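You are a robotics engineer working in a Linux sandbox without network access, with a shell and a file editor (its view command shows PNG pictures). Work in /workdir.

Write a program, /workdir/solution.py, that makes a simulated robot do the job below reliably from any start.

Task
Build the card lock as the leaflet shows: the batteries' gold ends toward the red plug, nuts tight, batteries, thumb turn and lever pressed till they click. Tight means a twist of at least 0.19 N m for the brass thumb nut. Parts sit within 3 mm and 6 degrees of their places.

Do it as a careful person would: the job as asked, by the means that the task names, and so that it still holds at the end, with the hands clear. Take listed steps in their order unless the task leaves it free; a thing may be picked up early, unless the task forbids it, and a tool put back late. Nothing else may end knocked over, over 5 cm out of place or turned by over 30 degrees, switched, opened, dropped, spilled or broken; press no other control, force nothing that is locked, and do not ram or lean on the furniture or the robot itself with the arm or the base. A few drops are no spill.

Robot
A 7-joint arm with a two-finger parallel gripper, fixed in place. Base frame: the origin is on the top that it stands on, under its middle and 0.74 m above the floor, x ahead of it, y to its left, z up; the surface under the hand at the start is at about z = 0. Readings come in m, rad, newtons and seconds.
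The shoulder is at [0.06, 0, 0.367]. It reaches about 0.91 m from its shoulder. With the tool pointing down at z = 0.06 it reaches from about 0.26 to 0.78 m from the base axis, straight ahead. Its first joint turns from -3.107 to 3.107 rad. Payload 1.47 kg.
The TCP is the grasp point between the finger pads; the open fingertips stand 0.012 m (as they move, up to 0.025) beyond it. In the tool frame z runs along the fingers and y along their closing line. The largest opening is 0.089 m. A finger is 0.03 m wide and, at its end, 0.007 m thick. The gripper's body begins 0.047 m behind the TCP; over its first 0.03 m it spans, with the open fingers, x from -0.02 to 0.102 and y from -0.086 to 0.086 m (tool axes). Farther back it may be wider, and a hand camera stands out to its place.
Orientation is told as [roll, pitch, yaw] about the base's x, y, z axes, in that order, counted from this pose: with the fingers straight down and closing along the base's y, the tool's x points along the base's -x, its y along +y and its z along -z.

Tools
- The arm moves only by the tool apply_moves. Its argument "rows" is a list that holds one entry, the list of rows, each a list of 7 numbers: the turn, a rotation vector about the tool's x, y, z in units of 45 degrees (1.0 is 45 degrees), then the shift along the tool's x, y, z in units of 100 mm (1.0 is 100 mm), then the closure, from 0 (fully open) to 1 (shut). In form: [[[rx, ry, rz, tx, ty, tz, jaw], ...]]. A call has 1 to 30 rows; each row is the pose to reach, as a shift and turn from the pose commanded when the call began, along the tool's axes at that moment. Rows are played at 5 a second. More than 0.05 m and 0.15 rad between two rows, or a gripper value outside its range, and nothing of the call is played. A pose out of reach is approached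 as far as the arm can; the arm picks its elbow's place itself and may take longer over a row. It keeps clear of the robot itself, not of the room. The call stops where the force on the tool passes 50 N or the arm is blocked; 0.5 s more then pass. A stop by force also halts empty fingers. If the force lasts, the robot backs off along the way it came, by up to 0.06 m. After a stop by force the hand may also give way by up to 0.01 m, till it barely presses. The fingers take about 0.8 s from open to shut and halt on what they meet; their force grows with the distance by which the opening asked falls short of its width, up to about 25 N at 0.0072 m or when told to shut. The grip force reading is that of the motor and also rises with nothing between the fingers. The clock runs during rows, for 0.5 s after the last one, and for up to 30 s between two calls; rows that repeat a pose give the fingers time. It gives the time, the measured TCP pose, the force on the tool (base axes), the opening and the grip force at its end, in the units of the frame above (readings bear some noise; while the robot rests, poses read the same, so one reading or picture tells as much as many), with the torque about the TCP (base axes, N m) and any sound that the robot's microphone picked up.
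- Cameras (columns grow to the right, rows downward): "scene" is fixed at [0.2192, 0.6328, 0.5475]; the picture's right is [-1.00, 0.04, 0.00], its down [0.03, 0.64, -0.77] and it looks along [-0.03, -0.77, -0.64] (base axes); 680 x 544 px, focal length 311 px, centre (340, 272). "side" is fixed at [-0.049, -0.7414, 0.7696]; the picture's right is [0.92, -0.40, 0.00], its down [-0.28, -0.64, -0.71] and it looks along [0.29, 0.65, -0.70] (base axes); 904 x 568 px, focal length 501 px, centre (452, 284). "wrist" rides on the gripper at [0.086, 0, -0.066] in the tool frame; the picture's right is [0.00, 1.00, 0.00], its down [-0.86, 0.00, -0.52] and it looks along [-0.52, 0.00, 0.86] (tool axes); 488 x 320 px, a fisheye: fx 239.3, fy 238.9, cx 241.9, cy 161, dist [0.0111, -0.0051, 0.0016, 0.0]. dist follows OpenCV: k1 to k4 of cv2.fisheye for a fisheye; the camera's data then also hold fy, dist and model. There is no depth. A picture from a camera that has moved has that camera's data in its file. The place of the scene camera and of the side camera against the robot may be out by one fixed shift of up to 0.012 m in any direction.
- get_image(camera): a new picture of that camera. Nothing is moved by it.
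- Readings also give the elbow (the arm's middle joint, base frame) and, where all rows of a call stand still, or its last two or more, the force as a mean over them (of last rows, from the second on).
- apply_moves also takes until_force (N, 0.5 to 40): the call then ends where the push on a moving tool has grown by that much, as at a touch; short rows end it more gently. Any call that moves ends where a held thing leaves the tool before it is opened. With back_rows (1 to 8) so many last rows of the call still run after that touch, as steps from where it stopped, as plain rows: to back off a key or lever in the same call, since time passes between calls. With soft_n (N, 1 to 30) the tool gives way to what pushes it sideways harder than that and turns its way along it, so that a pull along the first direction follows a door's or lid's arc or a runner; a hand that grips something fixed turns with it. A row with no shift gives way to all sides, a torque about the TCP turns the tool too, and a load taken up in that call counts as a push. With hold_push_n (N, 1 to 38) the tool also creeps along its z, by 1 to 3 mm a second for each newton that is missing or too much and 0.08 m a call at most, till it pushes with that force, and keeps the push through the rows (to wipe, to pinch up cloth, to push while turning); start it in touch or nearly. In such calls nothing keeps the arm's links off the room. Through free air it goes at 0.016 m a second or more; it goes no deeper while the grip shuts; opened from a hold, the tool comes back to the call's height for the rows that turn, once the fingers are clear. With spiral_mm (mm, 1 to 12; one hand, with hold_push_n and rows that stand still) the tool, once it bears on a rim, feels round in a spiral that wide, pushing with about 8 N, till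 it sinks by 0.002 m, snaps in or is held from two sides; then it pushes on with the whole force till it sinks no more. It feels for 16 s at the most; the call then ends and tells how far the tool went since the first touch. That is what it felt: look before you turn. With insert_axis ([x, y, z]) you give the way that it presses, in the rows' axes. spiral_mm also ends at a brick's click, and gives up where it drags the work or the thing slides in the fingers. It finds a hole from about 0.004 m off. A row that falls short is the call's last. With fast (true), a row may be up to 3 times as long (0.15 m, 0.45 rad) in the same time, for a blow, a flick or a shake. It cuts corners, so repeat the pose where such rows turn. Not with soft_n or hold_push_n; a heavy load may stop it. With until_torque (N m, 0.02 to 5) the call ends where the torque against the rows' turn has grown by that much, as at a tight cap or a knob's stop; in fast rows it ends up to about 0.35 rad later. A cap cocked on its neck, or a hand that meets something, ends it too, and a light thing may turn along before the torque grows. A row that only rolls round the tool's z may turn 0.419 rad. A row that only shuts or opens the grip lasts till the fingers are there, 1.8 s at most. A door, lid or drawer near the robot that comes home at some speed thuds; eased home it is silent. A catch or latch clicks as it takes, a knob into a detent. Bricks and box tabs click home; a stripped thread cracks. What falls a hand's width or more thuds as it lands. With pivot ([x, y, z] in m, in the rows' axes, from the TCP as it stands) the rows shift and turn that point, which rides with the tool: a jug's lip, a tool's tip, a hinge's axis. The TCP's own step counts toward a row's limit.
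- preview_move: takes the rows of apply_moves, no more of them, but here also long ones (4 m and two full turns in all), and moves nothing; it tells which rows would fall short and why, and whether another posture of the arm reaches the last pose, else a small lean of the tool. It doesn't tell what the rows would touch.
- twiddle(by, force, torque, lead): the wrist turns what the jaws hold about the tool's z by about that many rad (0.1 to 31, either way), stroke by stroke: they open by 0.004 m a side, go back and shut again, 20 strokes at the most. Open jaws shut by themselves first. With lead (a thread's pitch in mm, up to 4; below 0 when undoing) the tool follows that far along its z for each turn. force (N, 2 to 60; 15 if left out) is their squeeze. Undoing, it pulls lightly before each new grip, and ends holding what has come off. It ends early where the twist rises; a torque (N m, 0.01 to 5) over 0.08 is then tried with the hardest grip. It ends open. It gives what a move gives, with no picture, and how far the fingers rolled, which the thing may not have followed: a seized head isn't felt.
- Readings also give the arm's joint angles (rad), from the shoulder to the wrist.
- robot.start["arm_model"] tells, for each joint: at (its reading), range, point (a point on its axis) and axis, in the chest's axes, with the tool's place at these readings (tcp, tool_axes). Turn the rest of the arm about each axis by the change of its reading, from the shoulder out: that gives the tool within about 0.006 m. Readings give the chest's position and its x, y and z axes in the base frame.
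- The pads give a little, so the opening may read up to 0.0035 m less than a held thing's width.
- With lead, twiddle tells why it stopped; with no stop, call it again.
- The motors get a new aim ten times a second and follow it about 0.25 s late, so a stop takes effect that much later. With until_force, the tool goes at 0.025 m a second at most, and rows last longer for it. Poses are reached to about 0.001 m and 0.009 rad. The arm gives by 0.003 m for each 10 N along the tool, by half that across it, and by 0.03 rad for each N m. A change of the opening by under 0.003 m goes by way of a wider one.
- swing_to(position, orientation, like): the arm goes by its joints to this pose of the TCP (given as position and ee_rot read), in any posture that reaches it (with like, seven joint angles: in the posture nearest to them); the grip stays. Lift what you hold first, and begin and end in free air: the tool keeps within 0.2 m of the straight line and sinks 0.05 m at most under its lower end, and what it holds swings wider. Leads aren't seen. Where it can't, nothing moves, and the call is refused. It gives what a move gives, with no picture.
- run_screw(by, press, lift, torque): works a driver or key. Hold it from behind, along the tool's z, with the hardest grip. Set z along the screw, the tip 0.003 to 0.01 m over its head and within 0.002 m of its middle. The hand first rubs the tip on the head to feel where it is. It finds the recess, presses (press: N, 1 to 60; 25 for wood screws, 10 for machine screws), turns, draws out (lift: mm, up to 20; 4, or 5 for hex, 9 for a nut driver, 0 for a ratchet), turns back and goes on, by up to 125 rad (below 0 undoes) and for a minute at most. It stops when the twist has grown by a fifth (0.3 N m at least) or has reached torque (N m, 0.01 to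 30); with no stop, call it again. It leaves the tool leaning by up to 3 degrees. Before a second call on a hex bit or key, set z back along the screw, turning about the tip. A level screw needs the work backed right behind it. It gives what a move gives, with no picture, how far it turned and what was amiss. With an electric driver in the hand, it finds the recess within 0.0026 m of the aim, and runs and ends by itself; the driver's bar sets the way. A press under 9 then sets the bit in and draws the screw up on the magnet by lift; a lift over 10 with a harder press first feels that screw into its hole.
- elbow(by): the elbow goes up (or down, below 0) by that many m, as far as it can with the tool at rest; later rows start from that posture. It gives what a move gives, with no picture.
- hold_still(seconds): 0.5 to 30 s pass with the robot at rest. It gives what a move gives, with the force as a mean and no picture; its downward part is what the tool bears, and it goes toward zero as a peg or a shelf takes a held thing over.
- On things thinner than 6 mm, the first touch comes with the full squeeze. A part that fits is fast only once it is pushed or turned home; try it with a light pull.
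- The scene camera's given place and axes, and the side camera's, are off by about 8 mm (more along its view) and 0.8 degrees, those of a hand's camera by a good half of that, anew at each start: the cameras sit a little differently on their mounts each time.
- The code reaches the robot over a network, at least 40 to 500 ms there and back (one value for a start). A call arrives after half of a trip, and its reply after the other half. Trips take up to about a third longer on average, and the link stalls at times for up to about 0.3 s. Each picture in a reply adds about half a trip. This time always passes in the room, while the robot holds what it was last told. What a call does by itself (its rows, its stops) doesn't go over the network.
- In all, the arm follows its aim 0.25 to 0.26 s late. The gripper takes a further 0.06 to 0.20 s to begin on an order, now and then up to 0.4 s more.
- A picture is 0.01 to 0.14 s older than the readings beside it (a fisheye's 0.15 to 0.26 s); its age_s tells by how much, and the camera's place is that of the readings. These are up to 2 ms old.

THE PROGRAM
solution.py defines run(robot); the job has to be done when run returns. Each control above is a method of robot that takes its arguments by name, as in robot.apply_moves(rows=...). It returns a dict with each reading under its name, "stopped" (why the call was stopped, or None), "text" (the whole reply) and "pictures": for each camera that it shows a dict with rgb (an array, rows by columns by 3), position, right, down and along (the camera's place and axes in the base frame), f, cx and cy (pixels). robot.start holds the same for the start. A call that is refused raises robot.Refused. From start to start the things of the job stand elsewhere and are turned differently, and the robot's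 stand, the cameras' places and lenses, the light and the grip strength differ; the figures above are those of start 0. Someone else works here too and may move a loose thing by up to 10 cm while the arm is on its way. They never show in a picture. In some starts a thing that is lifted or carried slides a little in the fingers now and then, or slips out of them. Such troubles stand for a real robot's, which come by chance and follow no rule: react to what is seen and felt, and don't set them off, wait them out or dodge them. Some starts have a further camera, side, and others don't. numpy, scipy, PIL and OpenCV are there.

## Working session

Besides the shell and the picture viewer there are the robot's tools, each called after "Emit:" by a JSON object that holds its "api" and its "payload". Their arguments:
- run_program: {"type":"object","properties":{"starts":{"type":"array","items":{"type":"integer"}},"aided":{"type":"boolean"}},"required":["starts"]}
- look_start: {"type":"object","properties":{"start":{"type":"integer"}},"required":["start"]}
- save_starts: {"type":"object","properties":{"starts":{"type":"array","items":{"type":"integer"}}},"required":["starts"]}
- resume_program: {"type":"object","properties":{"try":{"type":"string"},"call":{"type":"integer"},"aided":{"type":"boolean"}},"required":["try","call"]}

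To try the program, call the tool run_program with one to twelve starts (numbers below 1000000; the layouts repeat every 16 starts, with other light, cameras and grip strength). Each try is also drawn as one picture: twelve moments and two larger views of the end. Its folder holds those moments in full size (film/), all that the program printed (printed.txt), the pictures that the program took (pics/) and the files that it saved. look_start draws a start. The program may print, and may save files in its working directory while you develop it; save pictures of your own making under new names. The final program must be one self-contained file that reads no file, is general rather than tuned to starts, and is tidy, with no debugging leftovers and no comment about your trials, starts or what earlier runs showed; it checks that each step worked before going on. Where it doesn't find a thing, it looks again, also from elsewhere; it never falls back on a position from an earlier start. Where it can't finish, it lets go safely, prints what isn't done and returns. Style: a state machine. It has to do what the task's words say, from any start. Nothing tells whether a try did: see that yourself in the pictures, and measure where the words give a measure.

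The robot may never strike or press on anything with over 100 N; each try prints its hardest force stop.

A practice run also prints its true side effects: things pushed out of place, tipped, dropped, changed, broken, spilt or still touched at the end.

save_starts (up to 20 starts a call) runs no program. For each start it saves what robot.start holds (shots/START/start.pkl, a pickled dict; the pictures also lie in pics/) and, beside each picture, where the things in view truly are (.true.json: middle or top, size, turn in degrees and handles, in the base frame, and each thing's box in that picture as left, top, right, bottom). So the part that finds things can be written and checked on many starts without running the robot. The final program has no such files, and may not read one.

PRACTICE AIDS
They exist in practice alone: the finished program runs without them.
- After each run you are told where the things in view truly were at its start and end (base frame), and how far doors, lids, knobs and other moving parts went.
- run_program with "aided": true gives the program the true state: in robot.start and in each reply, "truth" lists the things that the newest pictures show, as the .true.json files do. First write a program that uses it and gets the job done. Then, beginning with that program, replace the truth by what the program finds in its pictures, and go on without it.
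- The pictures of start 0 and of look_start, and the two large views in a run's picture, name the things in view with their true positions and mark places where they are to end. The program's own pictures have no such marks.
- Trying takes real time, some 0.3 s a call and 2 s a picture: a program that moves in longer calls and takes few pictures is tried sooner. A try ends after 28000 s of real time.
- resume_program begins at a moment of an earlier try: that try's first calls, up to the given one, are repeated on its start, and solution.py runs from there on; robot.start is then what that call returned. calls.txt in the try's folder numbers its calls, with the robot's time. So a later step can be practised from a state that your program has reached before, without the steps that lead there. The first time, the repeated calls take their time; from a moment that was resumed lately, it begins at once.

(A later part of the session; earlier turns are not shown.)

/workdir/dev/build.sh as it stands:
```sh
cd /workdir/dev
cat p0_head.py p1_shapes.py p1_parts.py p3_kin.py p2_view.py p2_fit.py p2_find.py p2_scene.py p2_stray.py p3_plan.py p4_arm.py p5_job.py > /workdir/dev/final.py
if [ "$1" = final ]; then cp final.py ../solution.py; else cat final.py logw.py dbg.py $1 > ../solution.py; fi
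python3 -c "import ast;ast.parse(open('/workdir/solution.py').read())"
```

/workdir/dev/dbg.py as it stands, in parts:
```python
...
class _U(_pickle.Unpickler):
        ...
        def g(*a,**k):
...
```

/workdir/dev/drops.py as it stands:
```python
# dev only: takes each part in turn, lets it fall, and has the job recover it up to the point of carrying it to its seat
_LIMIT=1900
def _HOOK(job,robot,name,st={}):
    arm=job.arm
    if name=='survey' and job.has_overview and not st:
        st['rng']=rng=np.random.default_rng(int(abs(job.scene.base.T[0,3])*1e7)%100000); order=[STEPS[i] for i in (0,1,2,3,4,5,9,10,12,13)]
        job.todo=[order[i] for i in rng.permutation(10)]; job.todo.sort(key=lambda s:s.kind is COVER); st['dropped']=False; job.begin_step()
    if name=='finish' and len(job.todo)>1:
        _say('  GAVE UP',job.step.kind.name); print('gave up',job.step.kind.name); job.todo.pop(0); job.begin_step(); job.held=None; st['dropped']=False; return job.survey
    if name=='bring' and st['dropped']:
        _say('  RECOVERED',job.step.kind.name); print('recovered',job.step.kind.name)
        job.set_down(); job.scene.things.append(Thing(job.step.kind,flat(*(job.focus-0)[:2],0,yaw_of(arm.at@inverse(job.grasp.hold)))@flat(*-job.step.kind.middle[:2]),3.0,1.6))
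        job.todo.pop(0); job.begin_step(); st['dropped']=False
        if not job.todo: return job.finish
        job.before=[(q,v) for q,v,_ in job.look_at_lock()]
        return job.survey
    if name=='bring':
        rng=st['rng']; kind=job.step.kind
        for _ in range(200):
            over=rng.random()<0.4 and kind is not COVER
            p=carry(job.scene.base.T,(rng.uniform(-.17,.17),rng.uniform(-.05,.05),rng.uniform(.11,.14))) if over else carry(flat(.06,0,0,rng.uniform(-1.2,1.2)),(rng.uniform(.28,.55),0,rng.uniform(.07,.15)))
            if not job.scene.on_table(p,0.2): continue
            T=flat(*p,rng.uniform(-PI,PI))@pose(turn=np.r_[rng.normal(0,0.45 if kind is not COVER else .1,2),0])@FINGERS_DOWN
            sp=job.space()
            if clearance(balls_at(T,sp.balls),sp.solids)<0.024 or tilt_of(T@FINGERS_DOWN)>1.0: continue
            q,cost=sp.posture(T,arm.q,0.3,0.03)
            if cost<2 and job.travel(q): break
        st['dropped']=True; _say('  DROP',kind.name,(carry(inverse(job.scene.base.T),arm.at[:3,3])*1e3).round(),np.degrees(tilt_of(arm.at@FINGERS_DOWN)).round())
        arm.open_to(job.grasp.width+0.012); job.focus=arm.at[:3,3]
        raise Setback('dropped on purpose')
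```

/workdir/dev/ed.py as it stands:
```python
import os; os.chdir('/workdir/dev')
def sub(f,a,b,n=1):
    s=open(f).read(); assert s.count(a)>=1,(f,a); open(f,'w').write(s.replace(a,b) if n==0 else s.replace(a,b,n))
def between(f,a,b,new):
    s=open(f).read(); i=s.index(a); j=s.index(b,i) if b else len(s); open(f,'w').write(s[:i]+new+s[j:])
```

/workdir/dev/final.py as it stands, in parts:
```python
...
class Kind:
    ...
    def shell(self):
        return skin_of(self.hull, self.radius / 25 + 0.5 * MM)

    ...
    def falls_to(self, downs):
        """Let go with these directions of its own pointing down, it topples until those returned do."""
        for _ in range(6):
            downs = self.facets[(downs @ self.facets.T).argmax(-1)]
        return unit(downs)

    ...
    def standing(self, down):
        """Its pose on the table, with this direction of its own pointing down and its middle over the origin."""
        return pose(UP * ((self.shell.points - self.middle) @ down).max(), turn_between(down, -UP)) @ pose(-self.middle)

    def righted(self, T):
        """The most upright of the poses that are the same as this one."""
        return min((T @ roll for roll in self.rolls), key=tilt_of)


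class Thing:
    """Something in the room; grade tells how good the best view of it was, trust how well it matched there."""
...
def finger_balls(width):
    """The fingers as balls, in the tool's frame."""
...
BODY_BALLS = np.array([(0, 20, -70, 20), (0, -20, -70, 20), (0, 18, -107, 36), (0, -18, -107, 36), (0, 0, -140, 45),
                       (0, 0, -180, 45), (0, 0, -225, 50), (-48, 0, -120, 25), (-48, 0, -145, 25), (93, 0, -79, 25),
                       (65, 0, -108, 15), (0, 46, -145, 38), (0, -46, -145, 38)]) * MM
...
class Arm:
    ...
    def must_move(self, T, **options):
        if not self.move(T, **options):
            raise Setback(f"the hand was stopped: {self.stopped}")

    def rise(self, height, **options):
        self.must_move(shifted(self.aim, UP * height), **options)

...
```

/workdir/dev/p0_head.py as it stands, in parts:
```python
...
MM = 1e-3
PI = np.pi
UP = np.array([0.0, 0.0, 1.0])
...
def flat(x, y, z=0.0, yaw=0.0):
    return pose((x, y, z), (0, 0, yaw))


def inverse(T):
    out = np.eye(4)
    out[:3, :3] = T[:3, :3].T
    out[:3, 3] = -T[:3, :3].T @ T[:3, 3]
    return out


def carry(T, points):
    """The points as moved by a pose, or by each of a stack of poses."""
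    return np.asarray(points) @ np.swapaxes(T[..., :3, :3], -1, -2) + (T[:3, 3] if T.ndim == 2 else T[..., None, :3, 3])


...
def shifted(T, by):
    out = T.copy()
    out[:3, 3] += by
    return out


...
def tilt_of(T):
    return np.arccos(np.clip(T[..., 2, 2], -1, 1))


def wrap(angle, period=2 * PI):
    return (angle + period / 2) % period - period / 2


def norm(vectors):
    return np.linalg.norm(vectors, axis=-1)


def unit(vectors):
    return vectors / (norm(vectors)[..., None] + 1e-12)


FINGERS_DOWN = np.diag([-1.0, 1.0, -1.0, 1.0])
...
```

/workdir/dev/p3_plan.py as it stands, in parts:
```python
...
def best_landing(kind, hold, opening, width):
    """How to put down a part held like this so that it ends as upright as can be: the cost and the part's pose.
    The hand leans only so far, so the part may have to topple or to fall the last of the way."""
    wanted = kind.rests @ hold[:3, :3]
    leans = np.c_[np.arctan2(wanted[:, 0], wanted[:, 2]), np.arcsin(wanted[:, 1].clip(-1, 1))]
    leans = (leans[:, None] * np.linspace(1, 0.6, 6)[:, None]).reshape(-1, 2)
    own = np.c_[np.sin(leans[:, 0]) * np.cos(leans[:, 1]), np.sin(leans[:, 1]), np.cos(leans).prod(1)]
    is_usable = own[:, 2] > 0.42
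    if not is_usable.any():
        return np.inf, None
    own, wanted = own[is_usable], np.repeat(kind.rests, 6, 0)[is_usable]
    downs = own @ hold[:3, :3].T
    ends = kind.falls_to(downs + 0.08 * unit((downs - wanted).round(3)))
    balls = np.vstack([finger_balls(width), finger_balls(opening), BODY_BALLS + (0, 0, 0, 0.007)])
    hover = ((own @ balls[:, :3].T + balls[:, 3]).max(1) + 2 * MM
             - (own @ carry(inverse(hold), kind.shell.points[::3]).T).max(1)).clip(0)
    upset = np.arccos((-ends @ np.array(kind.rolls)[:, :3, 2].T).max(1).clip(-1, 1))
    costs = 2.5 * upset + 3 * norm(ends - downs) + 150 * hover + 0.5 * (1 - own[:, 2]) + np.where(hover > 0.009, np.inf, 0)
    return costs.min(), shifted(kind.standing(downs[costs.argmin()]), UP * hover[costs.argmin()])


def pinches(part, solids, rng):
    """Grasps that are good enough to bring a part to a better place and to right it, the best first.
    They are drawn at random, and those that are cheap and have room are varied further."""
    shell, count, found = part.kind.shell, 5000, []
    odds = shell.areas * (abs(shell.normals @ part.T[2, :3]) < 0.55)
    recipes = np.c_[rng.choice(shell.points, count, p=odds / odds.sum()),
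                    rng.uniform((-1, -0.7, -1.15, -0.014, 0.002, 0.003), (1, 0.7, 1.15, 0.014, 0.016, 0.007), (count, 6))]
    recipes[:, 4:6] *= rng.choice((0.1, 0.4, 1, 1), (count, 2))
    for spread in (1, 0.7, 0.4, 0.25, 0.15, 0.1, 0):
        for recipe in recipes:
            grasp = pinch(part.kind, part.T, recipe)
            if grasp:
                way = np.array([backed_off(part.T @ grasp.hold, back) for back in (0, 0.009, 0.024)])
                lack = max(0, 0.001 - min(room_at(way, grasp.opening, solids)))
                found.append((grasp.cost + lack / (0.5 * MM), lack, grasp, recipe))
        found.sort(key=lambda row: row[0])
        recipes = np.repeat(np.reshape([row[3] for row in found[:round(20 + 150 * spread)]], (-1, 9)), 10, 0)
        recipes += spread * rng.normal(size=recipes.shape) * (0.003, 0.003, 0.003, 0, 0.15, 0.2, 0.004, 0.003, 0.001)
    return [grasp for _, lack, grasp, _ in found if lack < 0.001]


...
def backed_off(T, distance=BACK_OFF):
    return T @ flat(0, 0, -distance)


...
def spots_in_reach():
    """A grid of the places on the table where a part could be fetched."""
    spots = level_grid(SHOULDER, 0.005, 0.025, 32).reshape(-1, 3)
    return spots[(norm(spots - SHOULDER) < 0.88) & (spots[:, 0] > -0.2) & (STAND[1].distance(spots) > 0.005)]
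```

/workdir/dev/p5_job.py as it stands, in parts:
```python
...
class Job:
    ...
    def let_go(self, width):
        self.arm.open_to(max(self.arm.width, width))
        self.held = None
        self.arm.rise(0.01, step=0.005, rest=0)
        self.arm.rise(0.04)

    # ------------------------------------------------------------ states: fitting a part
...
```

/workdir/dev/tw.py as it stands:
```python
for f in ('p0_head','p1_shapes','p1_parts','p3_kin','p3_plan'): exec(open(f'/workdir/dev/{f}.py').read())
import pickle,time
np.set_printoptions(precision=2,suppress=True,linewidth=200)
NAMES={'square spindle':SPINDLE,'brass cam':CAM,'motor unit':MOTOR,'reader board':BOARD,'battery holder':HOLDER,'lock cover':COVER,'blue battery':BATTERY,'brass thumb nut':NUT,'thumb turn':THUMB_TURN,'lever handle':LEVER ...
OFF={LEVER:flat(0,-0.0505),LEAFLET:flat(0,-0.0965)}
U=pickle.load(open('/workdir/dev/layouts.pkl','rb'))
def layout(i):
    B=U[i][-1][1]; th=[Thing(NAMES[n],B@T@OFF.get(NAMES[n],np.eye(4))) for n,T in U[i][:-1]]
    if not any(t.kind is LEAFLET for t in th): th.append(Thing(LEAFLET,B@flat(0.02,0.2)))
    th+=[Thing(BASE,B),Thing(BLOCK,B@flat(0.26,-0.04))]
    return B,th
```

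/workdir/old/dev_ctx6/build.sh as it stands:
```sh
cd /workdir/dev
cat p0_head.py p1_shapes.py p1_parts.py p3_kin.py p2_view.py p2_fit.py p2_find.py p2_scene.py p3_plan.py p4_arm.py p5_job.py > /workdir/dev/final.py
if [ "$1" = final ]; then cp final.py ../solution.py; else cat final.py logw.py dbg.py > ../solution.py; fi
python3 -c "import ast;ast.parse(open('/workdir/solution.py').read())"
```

Emit:
{"api": "run_program", "payload": {"starts": [80,81,83,85,88,91,92,93], "aided": true}}

```text
start 80: the program crashed; ended at 126 s after 64 calls; force stops 0; side effects: kl motor is still touched; picture: runs/030_start80/film.png
truly, at the start (base frame, m): square spindle middle [0.236, -0.31, 0.027], turned -90.0 degrees; brass cam middle [0.211, -0.373, 0.006], turned 2.0 degrees; motor unit middle [0.146, -0.501, 0.009], turned -99.0 degrees; reader board middle [0.28, 0.424, 0.007], turned 78.0 degrees; battery holder middle [0.198, 0.288, 0.009], turned 173.0 degrees; lock cover middle [0.419, -0.046, 0.014], turned -93.0 degrees; blue battery middle [0.479, 0.322, 0.007], turned 132.0 degrees; blue battery middle [0.44, 0.17, 0.007], turned -67.0 degrees; blue battery middle [0.084, 0.323, 0.007], turned -54.0 degrees; blue battery middle [0.187, 0.188, 0.007], turned 134.0 degrees; brass thumb nut middle [0.328, 0.155, 0.007], turned 45.0 degrees; brass thumb nut middle [0.152, -0.114, 0.007], turned -12.0 degrees; thumb turn middle [0.224, -0.471, 0.014], turned -150.0 degrees; lever handle middle [0.4, -0.387, 0.02], turned -128.0 degrees; leaflet middle [0.598, -0.005, 0.133], turned -90.0 degrees
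truly, at the end (base frame, m): square spindle middle [0.236, -0.31, 0.027], turned -90.0 degrees; brass cam middle [0.211, -0.373, 0.006], turned 2.0 degrees; motor unit middle [0.145, -0.501, 0.069], turned -99.0 degrees; reader board middle [0.28, 0.424, 0.007], turned 78.0 degrees; battery holder middle [0.198, 0.288, 0.009], turned 173.0 degrees; lock cover middle [0.419, -0.046, 0.014], turned -93.0 degrees; blue battery middle [0.479, 0.322, 0.007], turned 132.0 degrees; blue battery middle [0.44, 0.17, 0.007], turned -67.0 degrees; blue battery middle [0.084, 0.323, 0.007], turned -54.0 degrees; blue battery middle [0.187, 0.188, 0.007], turned 134.0 degrees; brass thumb nut middle [0.328, 0.155, 0.007], turned 45.0 degrees; brass thumb nut middle [0.152, -0.114, 0.007], turned -12.0 degrees; thumb turn middle [0.224, -0.471, 0.014], turned -150.0 degrees; lever handle middle [0.4, -0.387, 0.02], turned -128.0 degrees
Traceback (most recent call last):
  File "solution.py", line 2181, in run
    job.run()
    ~~~~~~~^^
  File "solution.py", line 1524, in run
    state = state()
  File "solution.py", line 2158, in g
    return (_HOOK(job,robot,name) if _HOOK else None) or f(*a,**k)
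            ~~~~~^^^^^^^^^^^^^^^^
  File "solution.py", line 2196, in _HOOK
    if name=='bring' and st['dropped']:
                         ~~^^^^^^^^^^^
KeyError: 'dropped'

start 81: the program crashed; ended at 158 s after 85 calls; force stops 0; side effects: kl motor is still touched; picture: runs/030_start81/film.png
truly, at the start (base frame, m): square spindle middle [0.236, -0.41, 0.027], turned -90.0 degrees; brass cam middle [0.44, -0.645, 0.006], turned -97.0 degrees; motor unit middle [0.176, -0.364, 0.009], turned -8.0 degrees; reader board middle [0.198, 0.358, 0.007], turned 165.0 degrees; battery holder middle [0.234, 0.226, 0.009], turned -71.0 degrees; lock cover middle [0.396, -0.162, 0.014], turned 87.0 degrees; blue battery middle [0.313, 0.246, 0.007], turned 64.0 degrees; blue battery middle [0.329, 0.148, 0.011], turned -17.0 degrees; blue battery middle [0.463, 0.169, 0.007], turned 83.0 degrees; blue battery middle [0.426, 0.259, 0.007], turned 89.0 degrees; brass thumb nut middle [0.488, 0.226, 0.007], turned 9.0 degrees; brass thumb nut middle [0.111, -0.541, 0.007], turned -128.0 degrees; thumb turn middle [0.235, -0.603, 0.014], turned -63.0 degrees; lever handle middle [0.391, -0.493, 0.02], turned 73.0 degrees
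truly, at the end (base frame, m): square spindle middle [0.236, -0.41, 0.027], turned -90.0 degrees; brass cam middle [0.44, -0.645, 0.006], turned -97.0 degrees; motor unit middle [0.176, -0.363, 0.07], turned -8.0 degrees; battery holder middle [0.234, 0.226, 0.009], turned -71.0 degrees; lock cover middle [0.396, -0.162, 0.014], turned 87.0 degrees; blue battery middle [0.313, 0.246, 0.007], turned 64.0 degrees; blue battery middle [0.329, 0.148, 0.011], turned -17.0 degrees; blue battery middle [0.463, 0.169, 0.007], turned 83.0 degrees; blue battery middle [0.426, 0.259, 0.007], turned 89.0 degrees; brass thumb nut middle [0.488, 0.226, 0.007], turned 9.0 degrees; brass thumb nut middle [0.111, -0.541, 0.007], turned -128.0 degrees; thumb turn middle [0.235, -0.603, 0.014], turned -63.0 degrees; lever handle middle [0.391, -0.493, 0.02], turned 73.0 degrees; leaflet middle [0.567, -0.146, 0.133], turned -86.0 degrees
Traceback (most recent call last):
  File "solution.py", line 2181, in run
    job.run()
    ~~~~~~~^^
  File "solution.py", line 1524, in run
    state = state()
  File "solution.py", line 2158, in g
    return (_HOOK(job,robot,name) if _HOOK else None) or f(*a,**k)
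            ~~~~~^^^^^^^^^^^^^^^^
  File "solution.py", line 2196, in _HOOK
    if name=='bring' and st['dropped']:
                         ~~^^^^^^^^^^^
KeyError: 'dropped'

start 83: the program crashed; ended at 117 s after 57 calls; force stops 0; side effects: kl motor is still touched; picture: runs/030_start83/film.png
truly, at the start (base frame, m): square spindle middle [0.236, -0.46, 0.027], turned -90.0 degrees; brass cam middle [0.078, -0.255, 0.006], turned -167.0 degrees; motor unit middle [0.373, -0.617, 0.009], turned 157.0 degrees; reader board middle [0.466, 0.139, 0.007], turned -113.0 degrees; battery holder middle [0.201, 0.065, 0.009], turned -63.0 degrees; lock cover middle [0.429, -0.218, 0.014], turned -89.0 degrees; blue battery middle [0.425, 0.3, 0.007], turned -115.0 degrees; blue battery middle [0.316, 0.264, 0.007], turned -76.0 degrees; blue battery middle [0.166, 0.203, 0.007], turned -68.0 degrees; blue battery middle [0.288, 0.326, 0.007], turned -140.0 degrees; brass thumb nut middle [0.367, 0.229, 0.007], turned 53.0 degrees; brass thumb nut middle [0.132, -0.39, 0.007], turned 144.0 degrees; thumb turn middle [0.272, -0.601, 0.014], turned -159.0 degrees; lever handle middle [0.346, -0.439, 0.02], turned 17.0 degrees; leaflet middle [0.597, -0.222, 0.133], turned -89.0 degrees
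truly, at the end (base frame, m): square spindle middle [0.236, -0.46, 0.027], turned -90.0 degrees; brass cam middle [0.078, -0.255, 0.006], turned -167.0 degrees; motor unit middle [0.373, -0.617, 0.067], turned 157.0 degrees; reader board middle [0.466, 0.139, 0.007], turned -113.0 degrees; battery holder middle [0.201, 0.065, 0.009], turned -63.0 degrees; lock cover middle [0.429, -0.218, 0.014], turned -89.0 degrees; blue battery middle [0.425, 0.3, 0.007], turned -115.0 degrees; blue battery middle [0.316, 0.264, 0.007], turned -76.0 degrees; blue battery middle [0.166, 0.203, 0.007], turned -68.0 degrees; blue battery middle [0.288, 0.326, 0.007], turned -140.0 degrees; brass thumb nut middle [0.367, 0.229, 0.007], turned 53.0 degrees; brass thumb nut middle [0.132, -0.39, 0.007], turned 144.0 degrees; thumb turn middle [0.272, -0.601, 0.014], turned -159.0 degrees; lever handle middle [0.346, -0.439, 0.02], turned 17.0 degrees
Traceback (most recent call last):
  File "solution.py", line 2181, in run
    job.run()
    ~~~~~~~^^
  File "solution.py", line 1524, in run
    state = state()
  File "solution.py", line 2158, in g
    return (_HOOK(job,robot,name) if _HOOK else None) or f(*a,**k)
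            ~~~~~^^^^^^^^^^^^^^^^
  File "solution.py", line 2196, in _HOOK
    if name=='bring' and st['dropped']:
                         ~~^^^^^^^^^^^
KeyError: 'dropped'

start 85: the program crashed; ended at 152 s after 82 calls; force stops 0; side effects: kl motor is still touched; picture: runs/030_start85/film.png
truly, at the start (base frame, m): square spindle middle [0.236, -0.36, 0.027], turned -90.0 degrees; brass cam middle [0.504, -0.398, 0.006], turned 23.0 degrees; motor unit middle [0.088, -0.524, 0.009], turned -66.0 degrees; reader board middle [0.507, 0.335, 0.007], turned 168.0 degrees; battery holder middle [0.238, 0.31, 0.009], turned 96.0 degrees; lock cover middle [0.407, -0.137, 0.014], turned 81.0 degrees; blue battery middle [0.243, 0.144, 0.007], turned -22.0 degrees; blue battery middle [0.151, 0.237, 0.007], turned 137.0 degrees; blue battery middle [0.465, 0.225, 0.007], turned -124.0 degrees; blue battery middle [0.162, -0.129, 0.007], turned 29.0 degrees; brass thumb nut middle [0.425, 0.096, 0.007], turned 128.0 degrees; brass thumb nut middle [0.348, -0.615, 0.007], turned -97.0 degrees; thumb turn middle [0.099, -0.261, 0.014], turned -66.0 degrees; lever handle middle [0.219, -0.444, 0.02], turned -74.0 degrees; leaflet middle [0.587, -0.069, 0.133], turned -90.0 degrees
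truly, at the end (base frame, m): square spindle middle [0.236, -0.36, 0.027], turned -90.0 degrees; brass cam middle [0.504, -0.398, 0.006], turned 23.0 degrees; motor unit middle [0.088, -0.524, 0.069], turned -66.0 degrees; reader board middle [0.507, 0.335, 0.007], turned 168.0 degrees; battery holder middle [0.238, 0.31, 0.009], turned 96.0 degrees; lock cover middle [0.407, -0.137, 0.014], turned 81.0 degrees; blue battery middle [0.243, 0.144, 0.007], turned -22.0 degrees; blue battery middle [0.151, 0.237, 0.007], turned 137.0 degrees; blue battery middle [0.465, 0.225, 0.007], turned -124.0 degrees; blue battery middle [0.162, -0.129, 0.007], turned 29.0 degrees; brass thumb nut middle [0.425, 0.096, 0.007], turned 128.0 degrees; brass thumb nut middle [0.348, -0.615, 0.007], turned -97.0 degrees; thumb turn middle [0.099, -0.261, 0.014], turned -66.0 degrees; lever handle middle [0.219, -0.444, 0.02], turned -74.0 degrees
Traceback (most recent call last):
  File "solution.py", line 2181, in run
    job.run()
    ~~~~~~~^^
  File "solution.py", line 1524, in run
    state = state()
  File "solution.py", line 2158, in g
    return (_HOOK(job,robot,name) if _HOOK else None) or f(*a,**k)
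            ~~~~~^^^^^^^^^^^^^^^^
  File "solution.py", line 2196, in _HOOK
    if name=='bring' and st['dropped']:
                         ~~^^^^^^^^^^^
KeyError: 'dropped'

start 88: the program crashed; ended at 104 s after 57 calls; force stops 0; side effects: kl motor is still touched; picture: runs/030_start88/film.png
truly, at the start (base frame, m): square spindle middle [0.236, -0.51, 0.027], turned -90.0 degrees; brass cam middle [0.32, -0.563, 0.006], turned -78.0 degrees; motor unit middle [0.098, -0.387, 0.009], turned 136.0 degrees; reader board middle [0.449, 0.047, 0.007], turned 145.0 degrees; battery holder middle [0.253, 0.074, 0.009], turned -72.0 degrees; lock cover middle [0.385, -0.311, 0.014], turned -85.0 degrees; blue battery middle [0.438, 0.241, 0.007], turned -74.0 degrees; blue battery middle [0.355, -0.098, 0.007], turned -86.0 degrees; blue battery middle [0.13, 0.258, 0.007], turned -13.0 degrees; blue battery middle [0.343, 0.235, 0.007], turned -180.0 degrees; brass thumb nut middle [0.354, 0.166, 0.007], turned -47.0 degrees; brass thumb nut middle [0.225, -0.65, 0.007], turned -106.0 degrees; thumb turn middle [0.423, -0.551, 0.014], turned 34.0 degrees; lever handle middle [0.407, -0.636, 0.02], turned 89.0 degrees; leaflet middle [0.589, -0.245, 0.133], turned -90.0 degrees
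truly, at the end (base frame, m): square spindle middle [0.236, -0.51, 0.027], turned -90.0 degrees; brass cam middle [0.32, -0.563, 0.006], turned -78.0 degrees; motor unit middle [0.098, -0.387, 0.071], turned 136.0 degrees; reader board middle [0.449, 0.047, 0.007], turned 145.0 degrees; battery holder middle [0.253, 0.074, 0.009], turned -72.0 degrees; lock cover middle [0.385, -0.311, 0.014], turned -85.0 degrees; blue battery middle [0.438, 0.241, 0.007], turned -74.0 degrees; blue battery middle [0.355, -0.098, 0.007], turned -86.0 degrees; blue battery middle [0.13, 0.258, 0.007], turned -13.0 degrees; blue battery middle [0.343, 0.235, 0.007], turned -180.0 degrees; brass thumb nut middle [0.354, 0.166, 0.007], turned -47.0 degrees; brass thumb nut middle [0.225, -0.65, 0.007], turned -106.0 degrees; thumb turn middle [0.423, -0.551, 0.014], turned 34.0 degrees; lever handle middle [0.407, -0.636, 0.02], turned 89.0 degrees
Traceback (most recent call last):
  File "solution.py", line 2181, in run
    job.run()
    ~~~~~~~^^
  File "solution.py", line 1524, in run
    state = state()
  File "solution.py", line 2158, in g
    return (_HOOK(job,robot,name) if _HOOK else None) or f(*a,**k)
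            ~~~~~^^^^^^^^^^^^^^^^
  File "solution.py", line 2196, in _HOOK
    if name=='bring' and st['dropped']:
                         ~~^^^^^^^^^^^
KeyError: 'dropped'

start 91: the program crashed; ended at 114 s after 58 calls; force stops 0; side effects: kl motor is still touched; picture: runs/030_start91/film.png
truly, at the start (base frame, m): square spindle middle [0.236, -0.11, 0.027], turned -90.0 degrees; brass cam middle [0.386, -0.004, 0.006], turned -147.0 degrees; motor unit middle [0.384, -0.242, 0.009], turned -32.0 degrees; reader board middle [0.216, 0.403, 0.007], turned 147.0 degrees; battery holder middle [0.194, 0.618, 0.009], turned -96.0 degrees; lock cover middle [0.384, 0.197, 0.014], turned -87.0 degrees; blue battery middle [0.281, 0.593, 0.007], turned -16.0 degrees; blue battery middle [0.467, 0.526, 0.007], turned 40.0 degrees; blue battery middle [0.574, 0.34, 0.007], turned 108.0 degrees; blue battery middle [0.354, 0.499, 0.011], turned 121.0 degrees; brass thumb nut middle [0.04, 0.494, 0.007], turned -4.0 degrees; brass thumb nut middle [0.175, -0.027, 0.007], turned -66.0 degrees; thumb turn middle [0.345, -0.1, 0.014], turned 18.0 degrees; lever handle middle [0.502, -0.218, 0.02], turned -101.0 degrees; leaflet middle [0.548, 0.066, 0.133], turned -89.0 degrees
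truly, at the end (base frame, m): square spindle middle [0.236, -0.11, 0.027], turned -90.0 degrees; brass cam middle [0.386, -0.004, 0.006], turned -147.0 degrees; motor unit middle [0.385, -0.242, 0.069], turned -33.0 degrees; reader board middle [0.216, 0.403, 0.007], turned 147.0 degrees; battery holder middle [0.194, 0.618, 0.009], turned -96.0 degrees; lock cover middle [0.384, 0.197, 0.014], turned -87.0 degrees; blue battery middle [0.281, 0.593, 0.007], turned -16.0 degrees; blue battery middle [0.467, 0.526, 0.007], turned 40.0 degrees; blue battery middle [0.574, 0.34, 0.007], turned 108.0 degrees; blue battery middle [0.354, 0.499, 0.011], turned 121.0 degrees; brass thumb nut middle [0.04, 0.494, 0.007], turned -4.0 degrees; brass thumb nut middle [0.175, -0.027, 0.007], turned -66.0 degrees; thumb turn middle [0.345, -0.1, 0.014], turned 18.0 degrees; lever handle middle [0.502, -0.218, 0.02], turned -101.0 degrees; leaflet middle [0.548, 0.066, 0.133], turned -89.0 degrees
Traceback (most recent call last):
  File "solution.py", line 2181, in run
    job.run()
    ~~~~~~~^^
  File "solution.py", line 1524, in run
    state = state()
  File "solution.py", line 2158, in g
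    return (_HOOK(job,robot,name) if _HOOK else None) or f(*a,**k)
            ~~~~~^^^^^^^^^^^^^^^^
  File "solution.py", line 2196, in _HOOK
    if name=='bring' and st['dropped']:
                         ~~^^^^^^^^^^^
KeyError: 'dropped'

start 92: the program crashed; ended at 133 s after 76 calls; force stops 0; side effects: kl motor is still touched; picture: runs/030_start92/film.png
truly, at the start (base frame, m): square spindle middle [0.018, -0.315, 0.027], turned -135.0 degrees; brass cam middle [-0.211, -0.364, 0.006], turned -88.0 degrees; motor unit middle [0.143, -0.446, 0.009], turned 103.0 degrees; reader board middle [0.338, 0.185, 0.007], turned -89.0 degrees; battery holder middle [0.407, 0.037, 0.009], turned 7.0 degrees; lock cover middle [0.272, -0.275, 0.014], turned 42.0 degrees; blue battery middle [0.603, -0.103, 0.007], turned -164.0 degrees; blue battery middle [0.547, -0.055, 0.007], turned -152.0 degrees; blue battery middle [0.68, -0.081, 0.007], turned 119.0 degrees; blue battery middle [0.593, 0.107, 0.007], turned -8.0 degrees; brass thumb nut middle [0.498, 0.1, 0.007], turned 135.0 degrees; brass thumb nut middle [-0.006, -0.169, 0.007], turned -115.0 degrees; thumb turn middle [0.036, -0.443, 0.014], turned -84.0 degrees; lever handle middle [0.067, -0.578, 0.02], turned 10.0 degrees; leaflet middle [0.443, -0.349, 0.133], turned -131.0 degrees
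truly, at the end (base frame, m): square spindle middle [0.018, -0.315, 0.027], turned -135.0 degrees; brass cam middle [-0.211, -0.364, 0.006], turned -88.0 degrees; motor unit middle [0.143, -0.445, 0.068], turned 103.0 degrees; battery holder middle [0.407, 0.037, 0.009], turned 7.0 degrees; lock cover middle [0.272, -0.275, 0.014], turned 42.0 degrees; blue battery middle [0.603, -0.103, 0.007], turned -164.0 degrees; blue battery middle [0.547, -0.055, 0.007], turned -152.0 degrees; blue battery middle [0.68, -0.081, 0.007], turned 119.0 degrees; blue battery middle [0.593, 0.107, 0.007], turned -8.0 degrees; brass thumb nut middle [0.498, 0.1, 0.007], turned 135.0 degrees; brass thumb nut middle [-0.006, -0.169, 0.007], turned -115.0 degrees; thumb turn middle [0.036, -0.443, 0.014], turned -84.0 degrees; lever handle middle [0.067, -0.578, 0.02], turned 10.0 degrees; leaflet middle [0.443, -0.349, 0.133], turned -131.0 degrees
Traceback (most recent call last):
  File "solution.py", line 2181, in run
    job.run()
    ~~~~~~~^^
  File "solution.py", line 1524, in run
    state = state()
  File "solution.py", line 2158, in g
    return (_HOOK(job,robot,name) if _HOOK else None) or f(*a,**k)
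            ~~~~~^^^^^^^^^^^^^^^^
  File "solution.py", line 2196, in _HOOK
    if name=='bring' and st['dropped']:
                         ~~^^^^^^^^^^^
KeyError: 'dropped'

start 93: the program crashed; ended at 117 s after 59 calls; force stops 0; side effects: kl motor is still touched; picture: runs/030_start93/film.png
truly, at the start (base frame, m): square spindle middle [0.089, -0.245, 0.027], turned -135.0 degrees; brass cam middle [0.15, -0.281, 0.006], turned -145.0 degrees; motor unit middle [0.063, -0.411, 0.009], turned 117.0 degrees; reader board middle [0.486, 0.257, 0.007], turned 31.0 degrees; battery holder middle [0.469, 0.128, 0.009], turned 88.0 degrees; lock cover middle [0.322, -0.227, 0.014], turned -138.0 degrees; blue battery middle [0.785, 0.144, 0.007], turned 144.0 degrees; blue battery middle [0.647, 0.207, 0.007], turned -50.0 degrees; blue battery middle [0.68, 0.074, 0.007], turned 179.0 degrees; blue battery middle [0.255, 0.118, 0.007], turned -134.0 degrees; brass thumb nut middle [0.663, 0.139, 0.007], turned -35.0 degrees; brass thumb nut middle [-0.003, -0.424, 0.007], turned -32.0 degrees; thumb turn middle [0.169, -0.389, 0.014], turned -47.0 degrees; lever handle middle [0.035, -0.273, 0.02], turned 24.0 degrees
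truly, at the end (base frame, m): square spindle middle [0.089, -0.245, 0.027], turned -135.0 degrees; brass cam middle [0.15, -0.281, 0.006], turned -145.0 degrees; motor unit middle [0.064, -0.411, 0.069], turned 117.0 degrees; reader board middle [0.486, 0.257, 0.007], turned 31.0 degrees; battery holder middle [0.469, 0.128, 0.009], turned 88.0 degrees; lock cover middle [0.322, -0.227, 0.014], turned -138.0 degrees; blue battery middle [0.785, 0.144, 0.007], turned 144.0 degrees; blue battery middle [0.647, 0.207, 0.007], turned -50.0 degrees; blue battery middle [0.68, 0.074, 0.007], turned 179.0 degrees; blue battery middle [0.255, 0.118, 0.007], turned -134.0 degrees; brass thumb nut middle [0.663, 0.139, 0.007], turned -35.0 degrees; brass thumb nut middle [-0.003, -0.424, 0.007], turned -32.0 degrees; thumb turn middle [0.169, -0.389, 0.014], turned -47.0 degrees; lever handle middle [0.035, -0.273, 0.02], turned 24.0 degrees
Traceback (most recent call last):
  File "solution.py", line 2181, in run
    job.run()
    ~~~~~~~^^
  File "solution.py", line 1524, in run
    state = state()
  File "solution.py", line 2158, in g
    return (_HOOK(job,robot,name) if _HOOK else None) or f(*a,**k)
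            ~~~~~^^^^^^^^^^^^^^^^
  File "solution.py", line 2196, in _HOOK
    if name=='bring' and st['dropped']:
                         ~~^^^^^^^^^^^
KeyError: 'dropped'
```

```bash
cd /workdir/dev; sed -i "s/if name=='survey' and job.has_overview and not st:/if name=='choose' and not st:/; s/st\['dropped'\]=False; job.begin_step()$/st['dropped']=False; job.begin_step(); return job.survey/" drops.py; sed -i 's/^_LIMIT=1900/_LIMIT=800/' drops.py; python3 - <<'E'
exec(open('/workdir/dev/ed.py').read())
sub('p3_plan.py',"(spots[:, 0] > -0.2)","(spots[:, 0] > -0.35)")
E
sed -n 3,9p drops.py | cut -c1-200; bash build.sh drops.py
```

```text
_LIMIT=800
def _HOOK(job,robot,name,st={}):
    arm=job.arm
    if name=='choose' and not st:
        st['rng']=rng=np.random.default_rng(int(abs(job.scene.base.T[0,3])*1e7)%100000); order=[STEPS[i] for i in (0,1,2,3,4,5,9,10,12,13)]
        job.todo=[order[i] for i in rng.permutation(10)]; job.todo.sort(key=lambda s:s.kind is COVER); st['dropped']=False; job.begin_step(); return job.survey
    if name=='finish' and len(job.todo)>1:
```

Emit:
{"api": "run_program", "payload": {"starts": [80], "aided": true}}

```text
start 80: the program ran to its end; ended at 813 s after 386 calls; force stops 0; side effects: none; picture: runs/031_start80/film.png
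truly, at the start (base frame, m): square spindle middle [0.236, -0.31, 0.027], turned -90.0 degrees; brass cam middle [0.211, -0.373, 0.006], turned 2.0 degrees; motor unit middle [0.146, -0.501, 0.009], turned -99.0 degrees; reader board middle [0.28, 0.424, 0.007], turned 78.0 degrees; battery holder middle [0.198, 0.288, 0.009], turned 173.0 degrees; lock cover middle [0.419, -0.046, 0.014], turned -93.0 degrees; blue battery middle [0.479, 0.322, 0.007], turned 132.0 degrees; blue battery middle [0.44, 0.17, 0.007], turned -67.0 degrees; blue battery middle [0.084, 0.323, 0.007], turned -54.0 degrees; blue battery middle [0.187, 0.188, 0.007], turned 134.0 degrees; brass thumb nut middle [0.328, 0.155, 0.007], turned 45.0 degrees; brass thumb nut middle [0.152, -0.114, 0.007], turned -12.0 degrees; thumb turn middle [0.224, -0.471, 0.014], turned -150.0 degrees; lever handle middle [0.4, -0.387, 0.02], turned -128.0 degrees; leaflet middle [0.598, -0.005, 0.133], turned -90.0 degrees
truly, at the end (base frame, m): square spindle middle [0.236, -0.31, 0.027], turned -90.0 degrees; brass cam middle [0.211, -0.373, 0.006], turned 2.0 degrees; motor unit middle [0.146, -0.501, 0.009], turned -99.0 degrees; reader board middle [0.286, 0.425, 0.007], turned 75.0 degrees; battery holder middle [0.213, 0.286, 0.009], turned -176.0 degrees; lock cover middle [0.419, -0.046, 0.014], turned -93.0 degrees; blue battery middle [0.479, 0.322, 0.007], turned 132.0 degrees; blue battery middle [0.44, 0.17, 0.007], turned -67.0 degrees; blue battery middle [0.051, 0.299, 0.007], turned -54.0 degrees; blue battery middle [0.187, 0.188, 0.007], turned 134.0 degrees; brass thumb nut middle [0.328, 0.155, 0.007], turned 45.0 degrees; brass thumb nut middle [0.152, -0.114, 0.007],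 turned -12.0 degrees; thumb turn middle [0.224, -0.471, 0.014], turned -150.0 degrees; lever handle middle [0.084, 0.417, 0.01], turned 127.0 degrees
Setback: the part slipped out of the fingers
Setback: the part slipped out of the fingers
Setback: the part slipped out of the fingers
TIME CAP
Not done: lever not fitted, reader board not fitted, battery holder not fitted, thumb turn not fitted, cam not fitted, spindle not fitted, nut not fitted, motor unit not fitted, battery not fitted, cover not fitted
```

```bash
cd /workdir; cat > dev/sh.sh <<'E'
# compact log: sh.sh RUN [from-pattern]
sed -n "/${2:-.}/,\$p" /workdir/runs/$1/log.txt | grep -v "^    #.*d\[\|^    #[0-9]* t[0-9]* z[0-9.]* F\[[^]]*\] w[0-9.]* *$" | sed 's/ r[0-9]*$//; s/array//; s/the force on the tool changed by.*/TOUCH/; s/  */ /g' | awk '/^#/{printf "%s %s|",$1,$2; next} {print ""; print}' | cut -c1-${3:-260}
E
bash dev/sh.sh 031_start80 "DROP"
```

```text
(no output)
```

```bash
cd /workdir; bash dev/sh.sh 031_start80 "choose lever" 330
```

```text
#48 choose|#52 approach|#60 take|#63 bring|
 #65 t122 z124.1 F[ 1. 0. -0.] w0.2 the held thing left the tool; the commanded pose is now the measured one {'heard': 'thud'}

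 SETBACK the part slipped out of the fingers
#65 recover|#67 begin_hunt|#77 hunt|#77 inspect|
 found [90d v6715 e230 c0.87 d0.00] [259. 132. 10.] n 3 next [179d v4303 e77 c0.62 d0.00] TRUE (90, ([-0.4, -0.2, 2. ]))
#86 choose|#88 approach|
 pinch w16 cost 3.0 lean [16. 65.] lands 36.0
#92 take|#95 set_down|
 pinch w16 cost 3.0 lean [16. 65.] lands 36.0

 #99 t197 z64.1 F[0. 0. 0.] w15.9 TOUCH 
#102 hunt|#102 inspect|
 found [90d v6599 e205 c0.84 d0.00] [ 242. -143. 10.] n 3 next [179d v4135 e30 c0.55 d0.00] TRUE (90, ([ 0.3, -1.3, 2. ]))
#113 choose|#117 approach|
 pinch w16 cost 3.0 lean [18. 64.] lands 36.0
#121 take|#124 set_down|
 pinch w16 cost 3.0 lean [18. 64.] lands 36.0

 #130 t263 z69.5 F[-0. -0. -1.] w16.1 TOUCH 
#133 hunt|#133 inspect|
 found [89d v6359 e262 c0.91 d0.18] [-370. 63. 12.] n 3 next [179d v3726 e16 c0.51 d0.00] TRUE (90, ([1.3, 0.1, 1.2]))
#143 choose|#148 approach|
 pinch w16 cost 2.9 lean [54. 64.] lands 29.0
#152 take|#155 set_down|
 pinch w16 cost 2.9 lean [54. 64.] lands 29.0

 #161 t333 z64.3 F[-0. 0. 1.] w15.9 TOUCH 
#164 hunt|#164 inspect|
 #165 t338 z115.0 F[ 1. -0. -0.] w88.3 {'heard': 'thud'}

 found [90d v4929 e211 c0.86 d0.15] [-347. -155. 11.] n 3 next [179d v3815 e-3 c0.48 d0.00] TRUE (90, ([ 1.2, -0. , 2.1]))
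#174 choose|#177 approach|
 pinch w16 cost 3.2 lean [44. 65.] lands 28.0
#181 take|#184 set_down|
 pinch w16 cost 3.2 lean [44. 65.] lands 28.0

 #188 t395 z54.3 F[-0. 0. 0.] w15.9 TOUCH 
#191 hunt|#191 inspect|
 found [99d v4456 e199 c0.79 d0.15] [-355. -139. 13.] n 3 next [133d v3889 e26 c0.51 d0.15] TRUE (100, ([ 0. , -0.2, 3.5]))
#201 choose|#203 approach|
 pinch w40 cost 4.0 lean [18. 65.] lands 36.0
#207 take|#210 set_down|
 pinch w40 cost 4.0 lean [18. 65.] lands 36.0

 #215 t455 z85.3 F[-1. 0. 1.] w40.3 TOUCH 
#218 hunt|#218 inspect|
 found [90d v6828 e245 c0.88 d0.00] [-465. -123. 10.] n 3 next [179d v4280 e59 c0.59 d0.00] TRUE (90, ([0. , 0.1, 2. ]))
#228 choose|#231 approach|
 pinch w16 cost 3.0 lean [49. 64.] lands 29.0
#235 take|#238 set_down|
 pinch w16 cost 3.0 lean [49. 64.] lands 29.0

 #242 t512 z59.8 F[-0. 0. 0.] w16.1 TOUCH 
#245 hunt|#245 inspect|
 found [90d v6950 e252 c0.90 d0.00] [-521. -89. 10.] n 3 next [179d v4389 e62 c0.60 d0.00] TRUE (90, ([-1. , 0.2, 2. ]))
#255 choose|#257 approach|
 pinch w16 cost 3.0 lean [16. 65.] lands 36.0
#261 take|#264 set_down|
 pinch w16 cost 3.0 lean [16. 65.] lands 36.0

 #269 t572 z69.5 F[-1. -0. 0.] w15.7 TOUCH 
#272 hunt|#272 inspect|
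 found [90d v6829 e221 c0.85 d0.00] [-459. -137. 10.] n 3 next [179d v4298 e45 c0.58 d0.00] TRUE (90, ([0.3, 0.2, 2. ]))
#282 choose|#285 approach|
 pinch w16 cost 3.0 lean [48. 65.] lands 29.0
#289 take|#292 set_down|
 pinch w16 cost 3.0 lean [48. 65.] lands 29.0

 #293 t621 z73.1 F[-1. 2. -0.] w0.0 the held thing left the tool; the commanded pose is now the measured one 

 SETBACK the part slipped out of the fingers
#293 recover|#295 begin_hunt|#306 hunt|#310 hunt|#310 inspect|
 found [90d v6646 e181 c0.79 d0.00] [-474. -75. 10.] n 3 next [0d v3651 e4 c0.47 d0.00] TRUE (90, ([-0.2, -0.3, 1. ]))
#319 choose|#322 approach|
 pinch w16 cost 3.0 lean [59. 63.] lands 29.0
#326 take|#329 set_down|
 pinch w16 cost 3.0 lean [59. 63.] lands 29.0

 #330 t693 z61.0 F[1. 0. 1.] w0.0 the held thing left the tool; the commanded pose is now the measured one 

 SETBACK the part slipped out of the fingers
#330 recover|#332 begin_hunt|#343 hunt|#347 hunt|#347 inspect|
 found [89d v6047 e241 c0.86 d0.15] [-477. -46. 17.] n 3 next [0d v3981 e16 c0.50 d0.00] TRUE (90, ([-0. , -0.5, -0.8]))
#356 choose|#358 approach|
 pinch w16 cost 1.4 lean [26. 64.] lands 0.0
#362 take|#365 set_down|
 pinch w16 cost 1.4 lean [26. 64.] lands 0.0

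 #370 t775 z38.9 F[ 0. -0. -0.] w15.7 TOUCH 
#373 hunt|#373 inspect|
 found [90d v6314 e270 c0.90 d0.00] [-469. -198. 10.] n 3 next [179d v3911 e112 c0.66 d0.00] TRUE (90, ([-0. , 0.8, 2. ]))
#384 choose|
```

```bash
cd /workdir/dev; python3 - <<'E'
exec(open('/workdir/dev/ed.py').read())
between('p3_plan.py','    wanted = kind.rests @ hold[:3, :3]','def pinches','''    wanted = kind.rests @ hold[:3, :3]
    leans = np.minimum(np.arccos(wanted[:, 2:].clip(-1, 1)), np.radians((68, 63, 57, 50, 42, 33)))[..., None]
    own = (unit(wanted * (1, 1, 0))[:, None] * np.sin(leans) + UP * np.cos(leans)).reshape(-1, 3)
    downs = own @ hold[:3, :3].T
    ends = kind.falls_to(downs + 0.12 * unit((downs - np.repeat(kind.rests, leans.shape[1], 0)).round(3)))
    balls = np.vstack([finger_balls(width), finger_balls(opening), BODY_BALLS + (0, 0, 0, 0.007)])
    corners = kind.shell.points[::3] - kind.middle
    heights = (downs @ corners.T).max(1)
    hover = ((own @ (balls[:, :3] - carry(inverse(hold), kind.middle)).T + balls[:, 3]).max(1) + 2 * MM - heights).clip(0)
    fall = heights - (ends @ corners.T).max(1)
    upset = np.arccos((-ends @ np.array(kind.rolls)[:, :3, 2].T).max(1).clip(-1, 1))
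    costs = 2.5 * upset + 3 * norm(ends - downs) + 150 * hover + 60 * fall + 0.5 * (1 - own[:, 2])
    best = np.where(hover > 0.009, np.inf, costs).argmin()
    return costs[best] if hover[best] <= 0.009 else np.inf, shifted(kind.standing(downs[best]), UP * hover[best])


''')
sub('p5_job.py','''        self.arm.rise(0.01, step=0.005, rest=0)
        self.arm.rise(0.04)
''','''        self.arm.must_move(backed_off(self.arm.aim, 0.01), step=0.005, rest=0)
        self.arm.must_move(backed_off(self.arm.aim, 0.04))
''')
E
grep -n "def unit" -A2 p0_head.py; cat > t73.py <<'E'
exec(open('/workdir/dev/tw.py').read())
import sys
rng=np.random.default_rng(1)
for kind in [globals()[k] for k in sys.argv[1:]]:
    seen={}
    for d in kind.rests:
        T=kind.standing(d); x,y,z=kind.righted(T)[2,:3]; seen.setdefault((round(5*z),round(2*wrap(np.arctan2(y,x)+.01,2*PI/kind.repeats)*np.hypot(x,y)*(not kind.is_round))),T)
    for key,T in seen.items():
        if key[0]==5: continue
        T=flat(.4,0)@T; t0=time.time(); G=pinches(Thing(kind,T),[],rng); g=G[0] if G else None
        if g:
            end=kind.falls_to(-g.landing[2:3,:3])[0]; d=lambda T:round(np.degrees(tilt_of(T)))
            print(kind.name,d(kind.righted(T)),T[2,:3],f'-> c{g.cost:.1f} w{g.width*1e3:.0f} gap{(g.opening-g.width)*500:.0f} lean',d(T@g.hold@FINGERS_DOWN),d(g.landing@g.hold@FINGERS_DOWN),'lands',d(kind.righted(g.landing)),'ends',d(kind.righted(kind.standing(end))),'hover',round(carry(g.landing,kind.shell.points)[:,2].min()*1e3,1),f'{time.time()-t0:.0f}s',flush=True)
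        else: print(kind.name,T[2,:3],'none')
E
export OMP_NUM_THREADS=1 OPENBLAS_NUM_THREADS=1; (timeout 500 python3 t73.py LEVER THUMB_TURN NUT CAM SPINDLE BATTERY COVER > /tmp/o1 2>&1 & timeout 500 python3 t73.py MOTOR BOARD HOLDER > /tmp/o2 2>&1; wait); cat /tmp/o1 /tmp/o2
```

```text
81:def unit(vectors):
82-    return vectors / (norm(vectors)[..., None] + 1e-12)
83-
lever 90 [ 1.   -0.04  0.  ] -> c3.3 w16 gap8 lean 38 68 lands 22 ends 0 hover -0.0 6s
lever 179 [ 0.   -0.02 -1.  ] -> c5.5 w16 gap5 lean 24 65 lands 90 ends 90 hover -0.0 8s
lever 90 [ 0. -1.  0.] -> c1.0 w16 gap8 lean 40 50 lands 0 ends 0 hover -0.0 8s
lever 90 [-1.   -0.04  0.  ] -> c3.2 w24 gap5 lean 15 63 lands 15 ends 0 hover 0.1 5s
thumb turn 90 [1. 0. 0.] -> c1.2 w32 gap10 lean 26 64 lands 0 ends 0 hover -0.0 11s
thumb turn 90 [0.95 0.3  0.  ] -> c2.1 w33 gap3 lean 33 57 lands 0 ends 0 hover 1.7 8s
thumb turn 90 [ 0.95 -0.3  -0.  ] -> c2.8 w32 gap3 lean 19 68 lands 14 ends 0 hover -0.0 8s
thumb turn 98 [ 0.94  0.3  -0.14] -> c2.3 w32 gap4 lean 66 33 lands 1 ends 0 hover 1.6 6s
thumb turn 98 [ 0.94 -0.3  -0.14] -> c2.9 w33 gap7 lean 13 63 lands 22 ends 0 hover -0.0 7s
thumb turn 116 [ 0.9   0.   -0.45] -> c2.5 w32 gap7 lean 40 63 lands 13 ends 0 hover -0.0 7s
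thumb turn 72 [0.   0.95 0.31] -> c1.0 w22 gap7 lean 7 65 lands 0 ends 0 hover -0.0 8s
thumb turn 180 [ 0.  0. -1.] -> c4.7 w22 gap8 lean 41 63 lands 76 ends 72 hover 0.0 11s
nut 90 [1.   0.05 0.  ] -> c2.0 w25 gap8 lean 10 63 lands 18 ends 0 hover -0.0 9s
nut 180 [ 0.  0. -1.] -> c5.7 w24 gap6 lean 66 24 lands 90 ends 90 hover 1.1 14s
cam 90 [1.   0.04 0.  ] -> c1.4 w32 gap5 lean 25 65 lands 0 ends 0 hover 0.3 9s
spindle 90 [1. 0. 0.] -> c1.6 w8 gap8 lean 25 65 lands 0 ends 0 hover -0.0 5s
battery 90 [1. 0. 0.] -> c1.5 w14 gap10 lean 57 33 lands 1 ends 1 hover 0.3 13s
battery 90 [-1.  0.  0.] -> c1.5 w14 gap8 lean 56 34 lands 1 ends 1 hover 0.1 13s
cover 90 [1. 0. 0.] -> c1.3 w60 gap4 lean 40 50 lands 0 ends 0 hover -0.0 7s
cover 90 [0. 1. 0.] -> c3.5 w27 gap5 lean 0 63 lands 27 ends 0 hover -0.0 4s
cover 180 [ 0.  0. -1.] -> c4.9 w60 gap8 lean 27 63 lands 90 ends 90 hover -0.0 6s
cover 90 [ 0. -1.  0.] -> c3.5 w27 gap7 lean 0 63 lands 27 ends 0 hover -0.0 4s
cover 90 [-1.  0.  0.] -> c1.1 w60 gap6 lean 54 36 lands 0 ends 0 hover -0.0 6s
motor unit 90 [1. 0. 0.] -> c1.1 w42 gap7 lean 26 64 lands 0 ends 0 hover -0.0 9s
motor unit 90 [0. 1. 0.] -> c1.2 w26 gap8 lean 66 24 lands 0 ends 0 hover 0.0 10s
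motor unit 180 [ 0.  0. -1.] -> c5.0 w26 gap8 lean 57 33 lands 90 ends 90 hover -0.0 8s
reader board 127 [ 0.8  0.  -0.6] -> c3.1 w46 gap7 lean 41 63 lands 22 ends 0 hover 0.0 9s
reader board 180 [ 0.  0. -1.] -> c6.0 w46 gap7 lean 40 68 lands 72 ends 0 hover 0.2 8s
reader board 135 [-0.71  0.   -0.71] -> c3.5 w46 gap7 lean 40 63 lands 32 ends 0 hover 0.0 7s
battery holder 90 [1. 0. 0.] -> c1.2 w52 gap9 lean 26 64 lands 0 ends 0 hover -0.0 9s
battery holder 90 [0. 1. 0.] -> c1.3 w14 gap8 lean 32 58 lands 0 ends 0 hover 0.0 7s
battery holder 180 [ 0.  0. -1.] -> c4.9 w52 gap8 lean 37 53 lands 90 ends 90 hover -0.0 6s
battery holder 90 [ 0. -1.  0.] -> c1.4 w14 gap6 lean 31 59 lands 0 ends 0 hover -0.0 6s
battery holder 90 [-1.  0.  0.] -> c1.3 w52 gap7 lean 34 56 lands 0 ends 0 hover 0.1 7s
```

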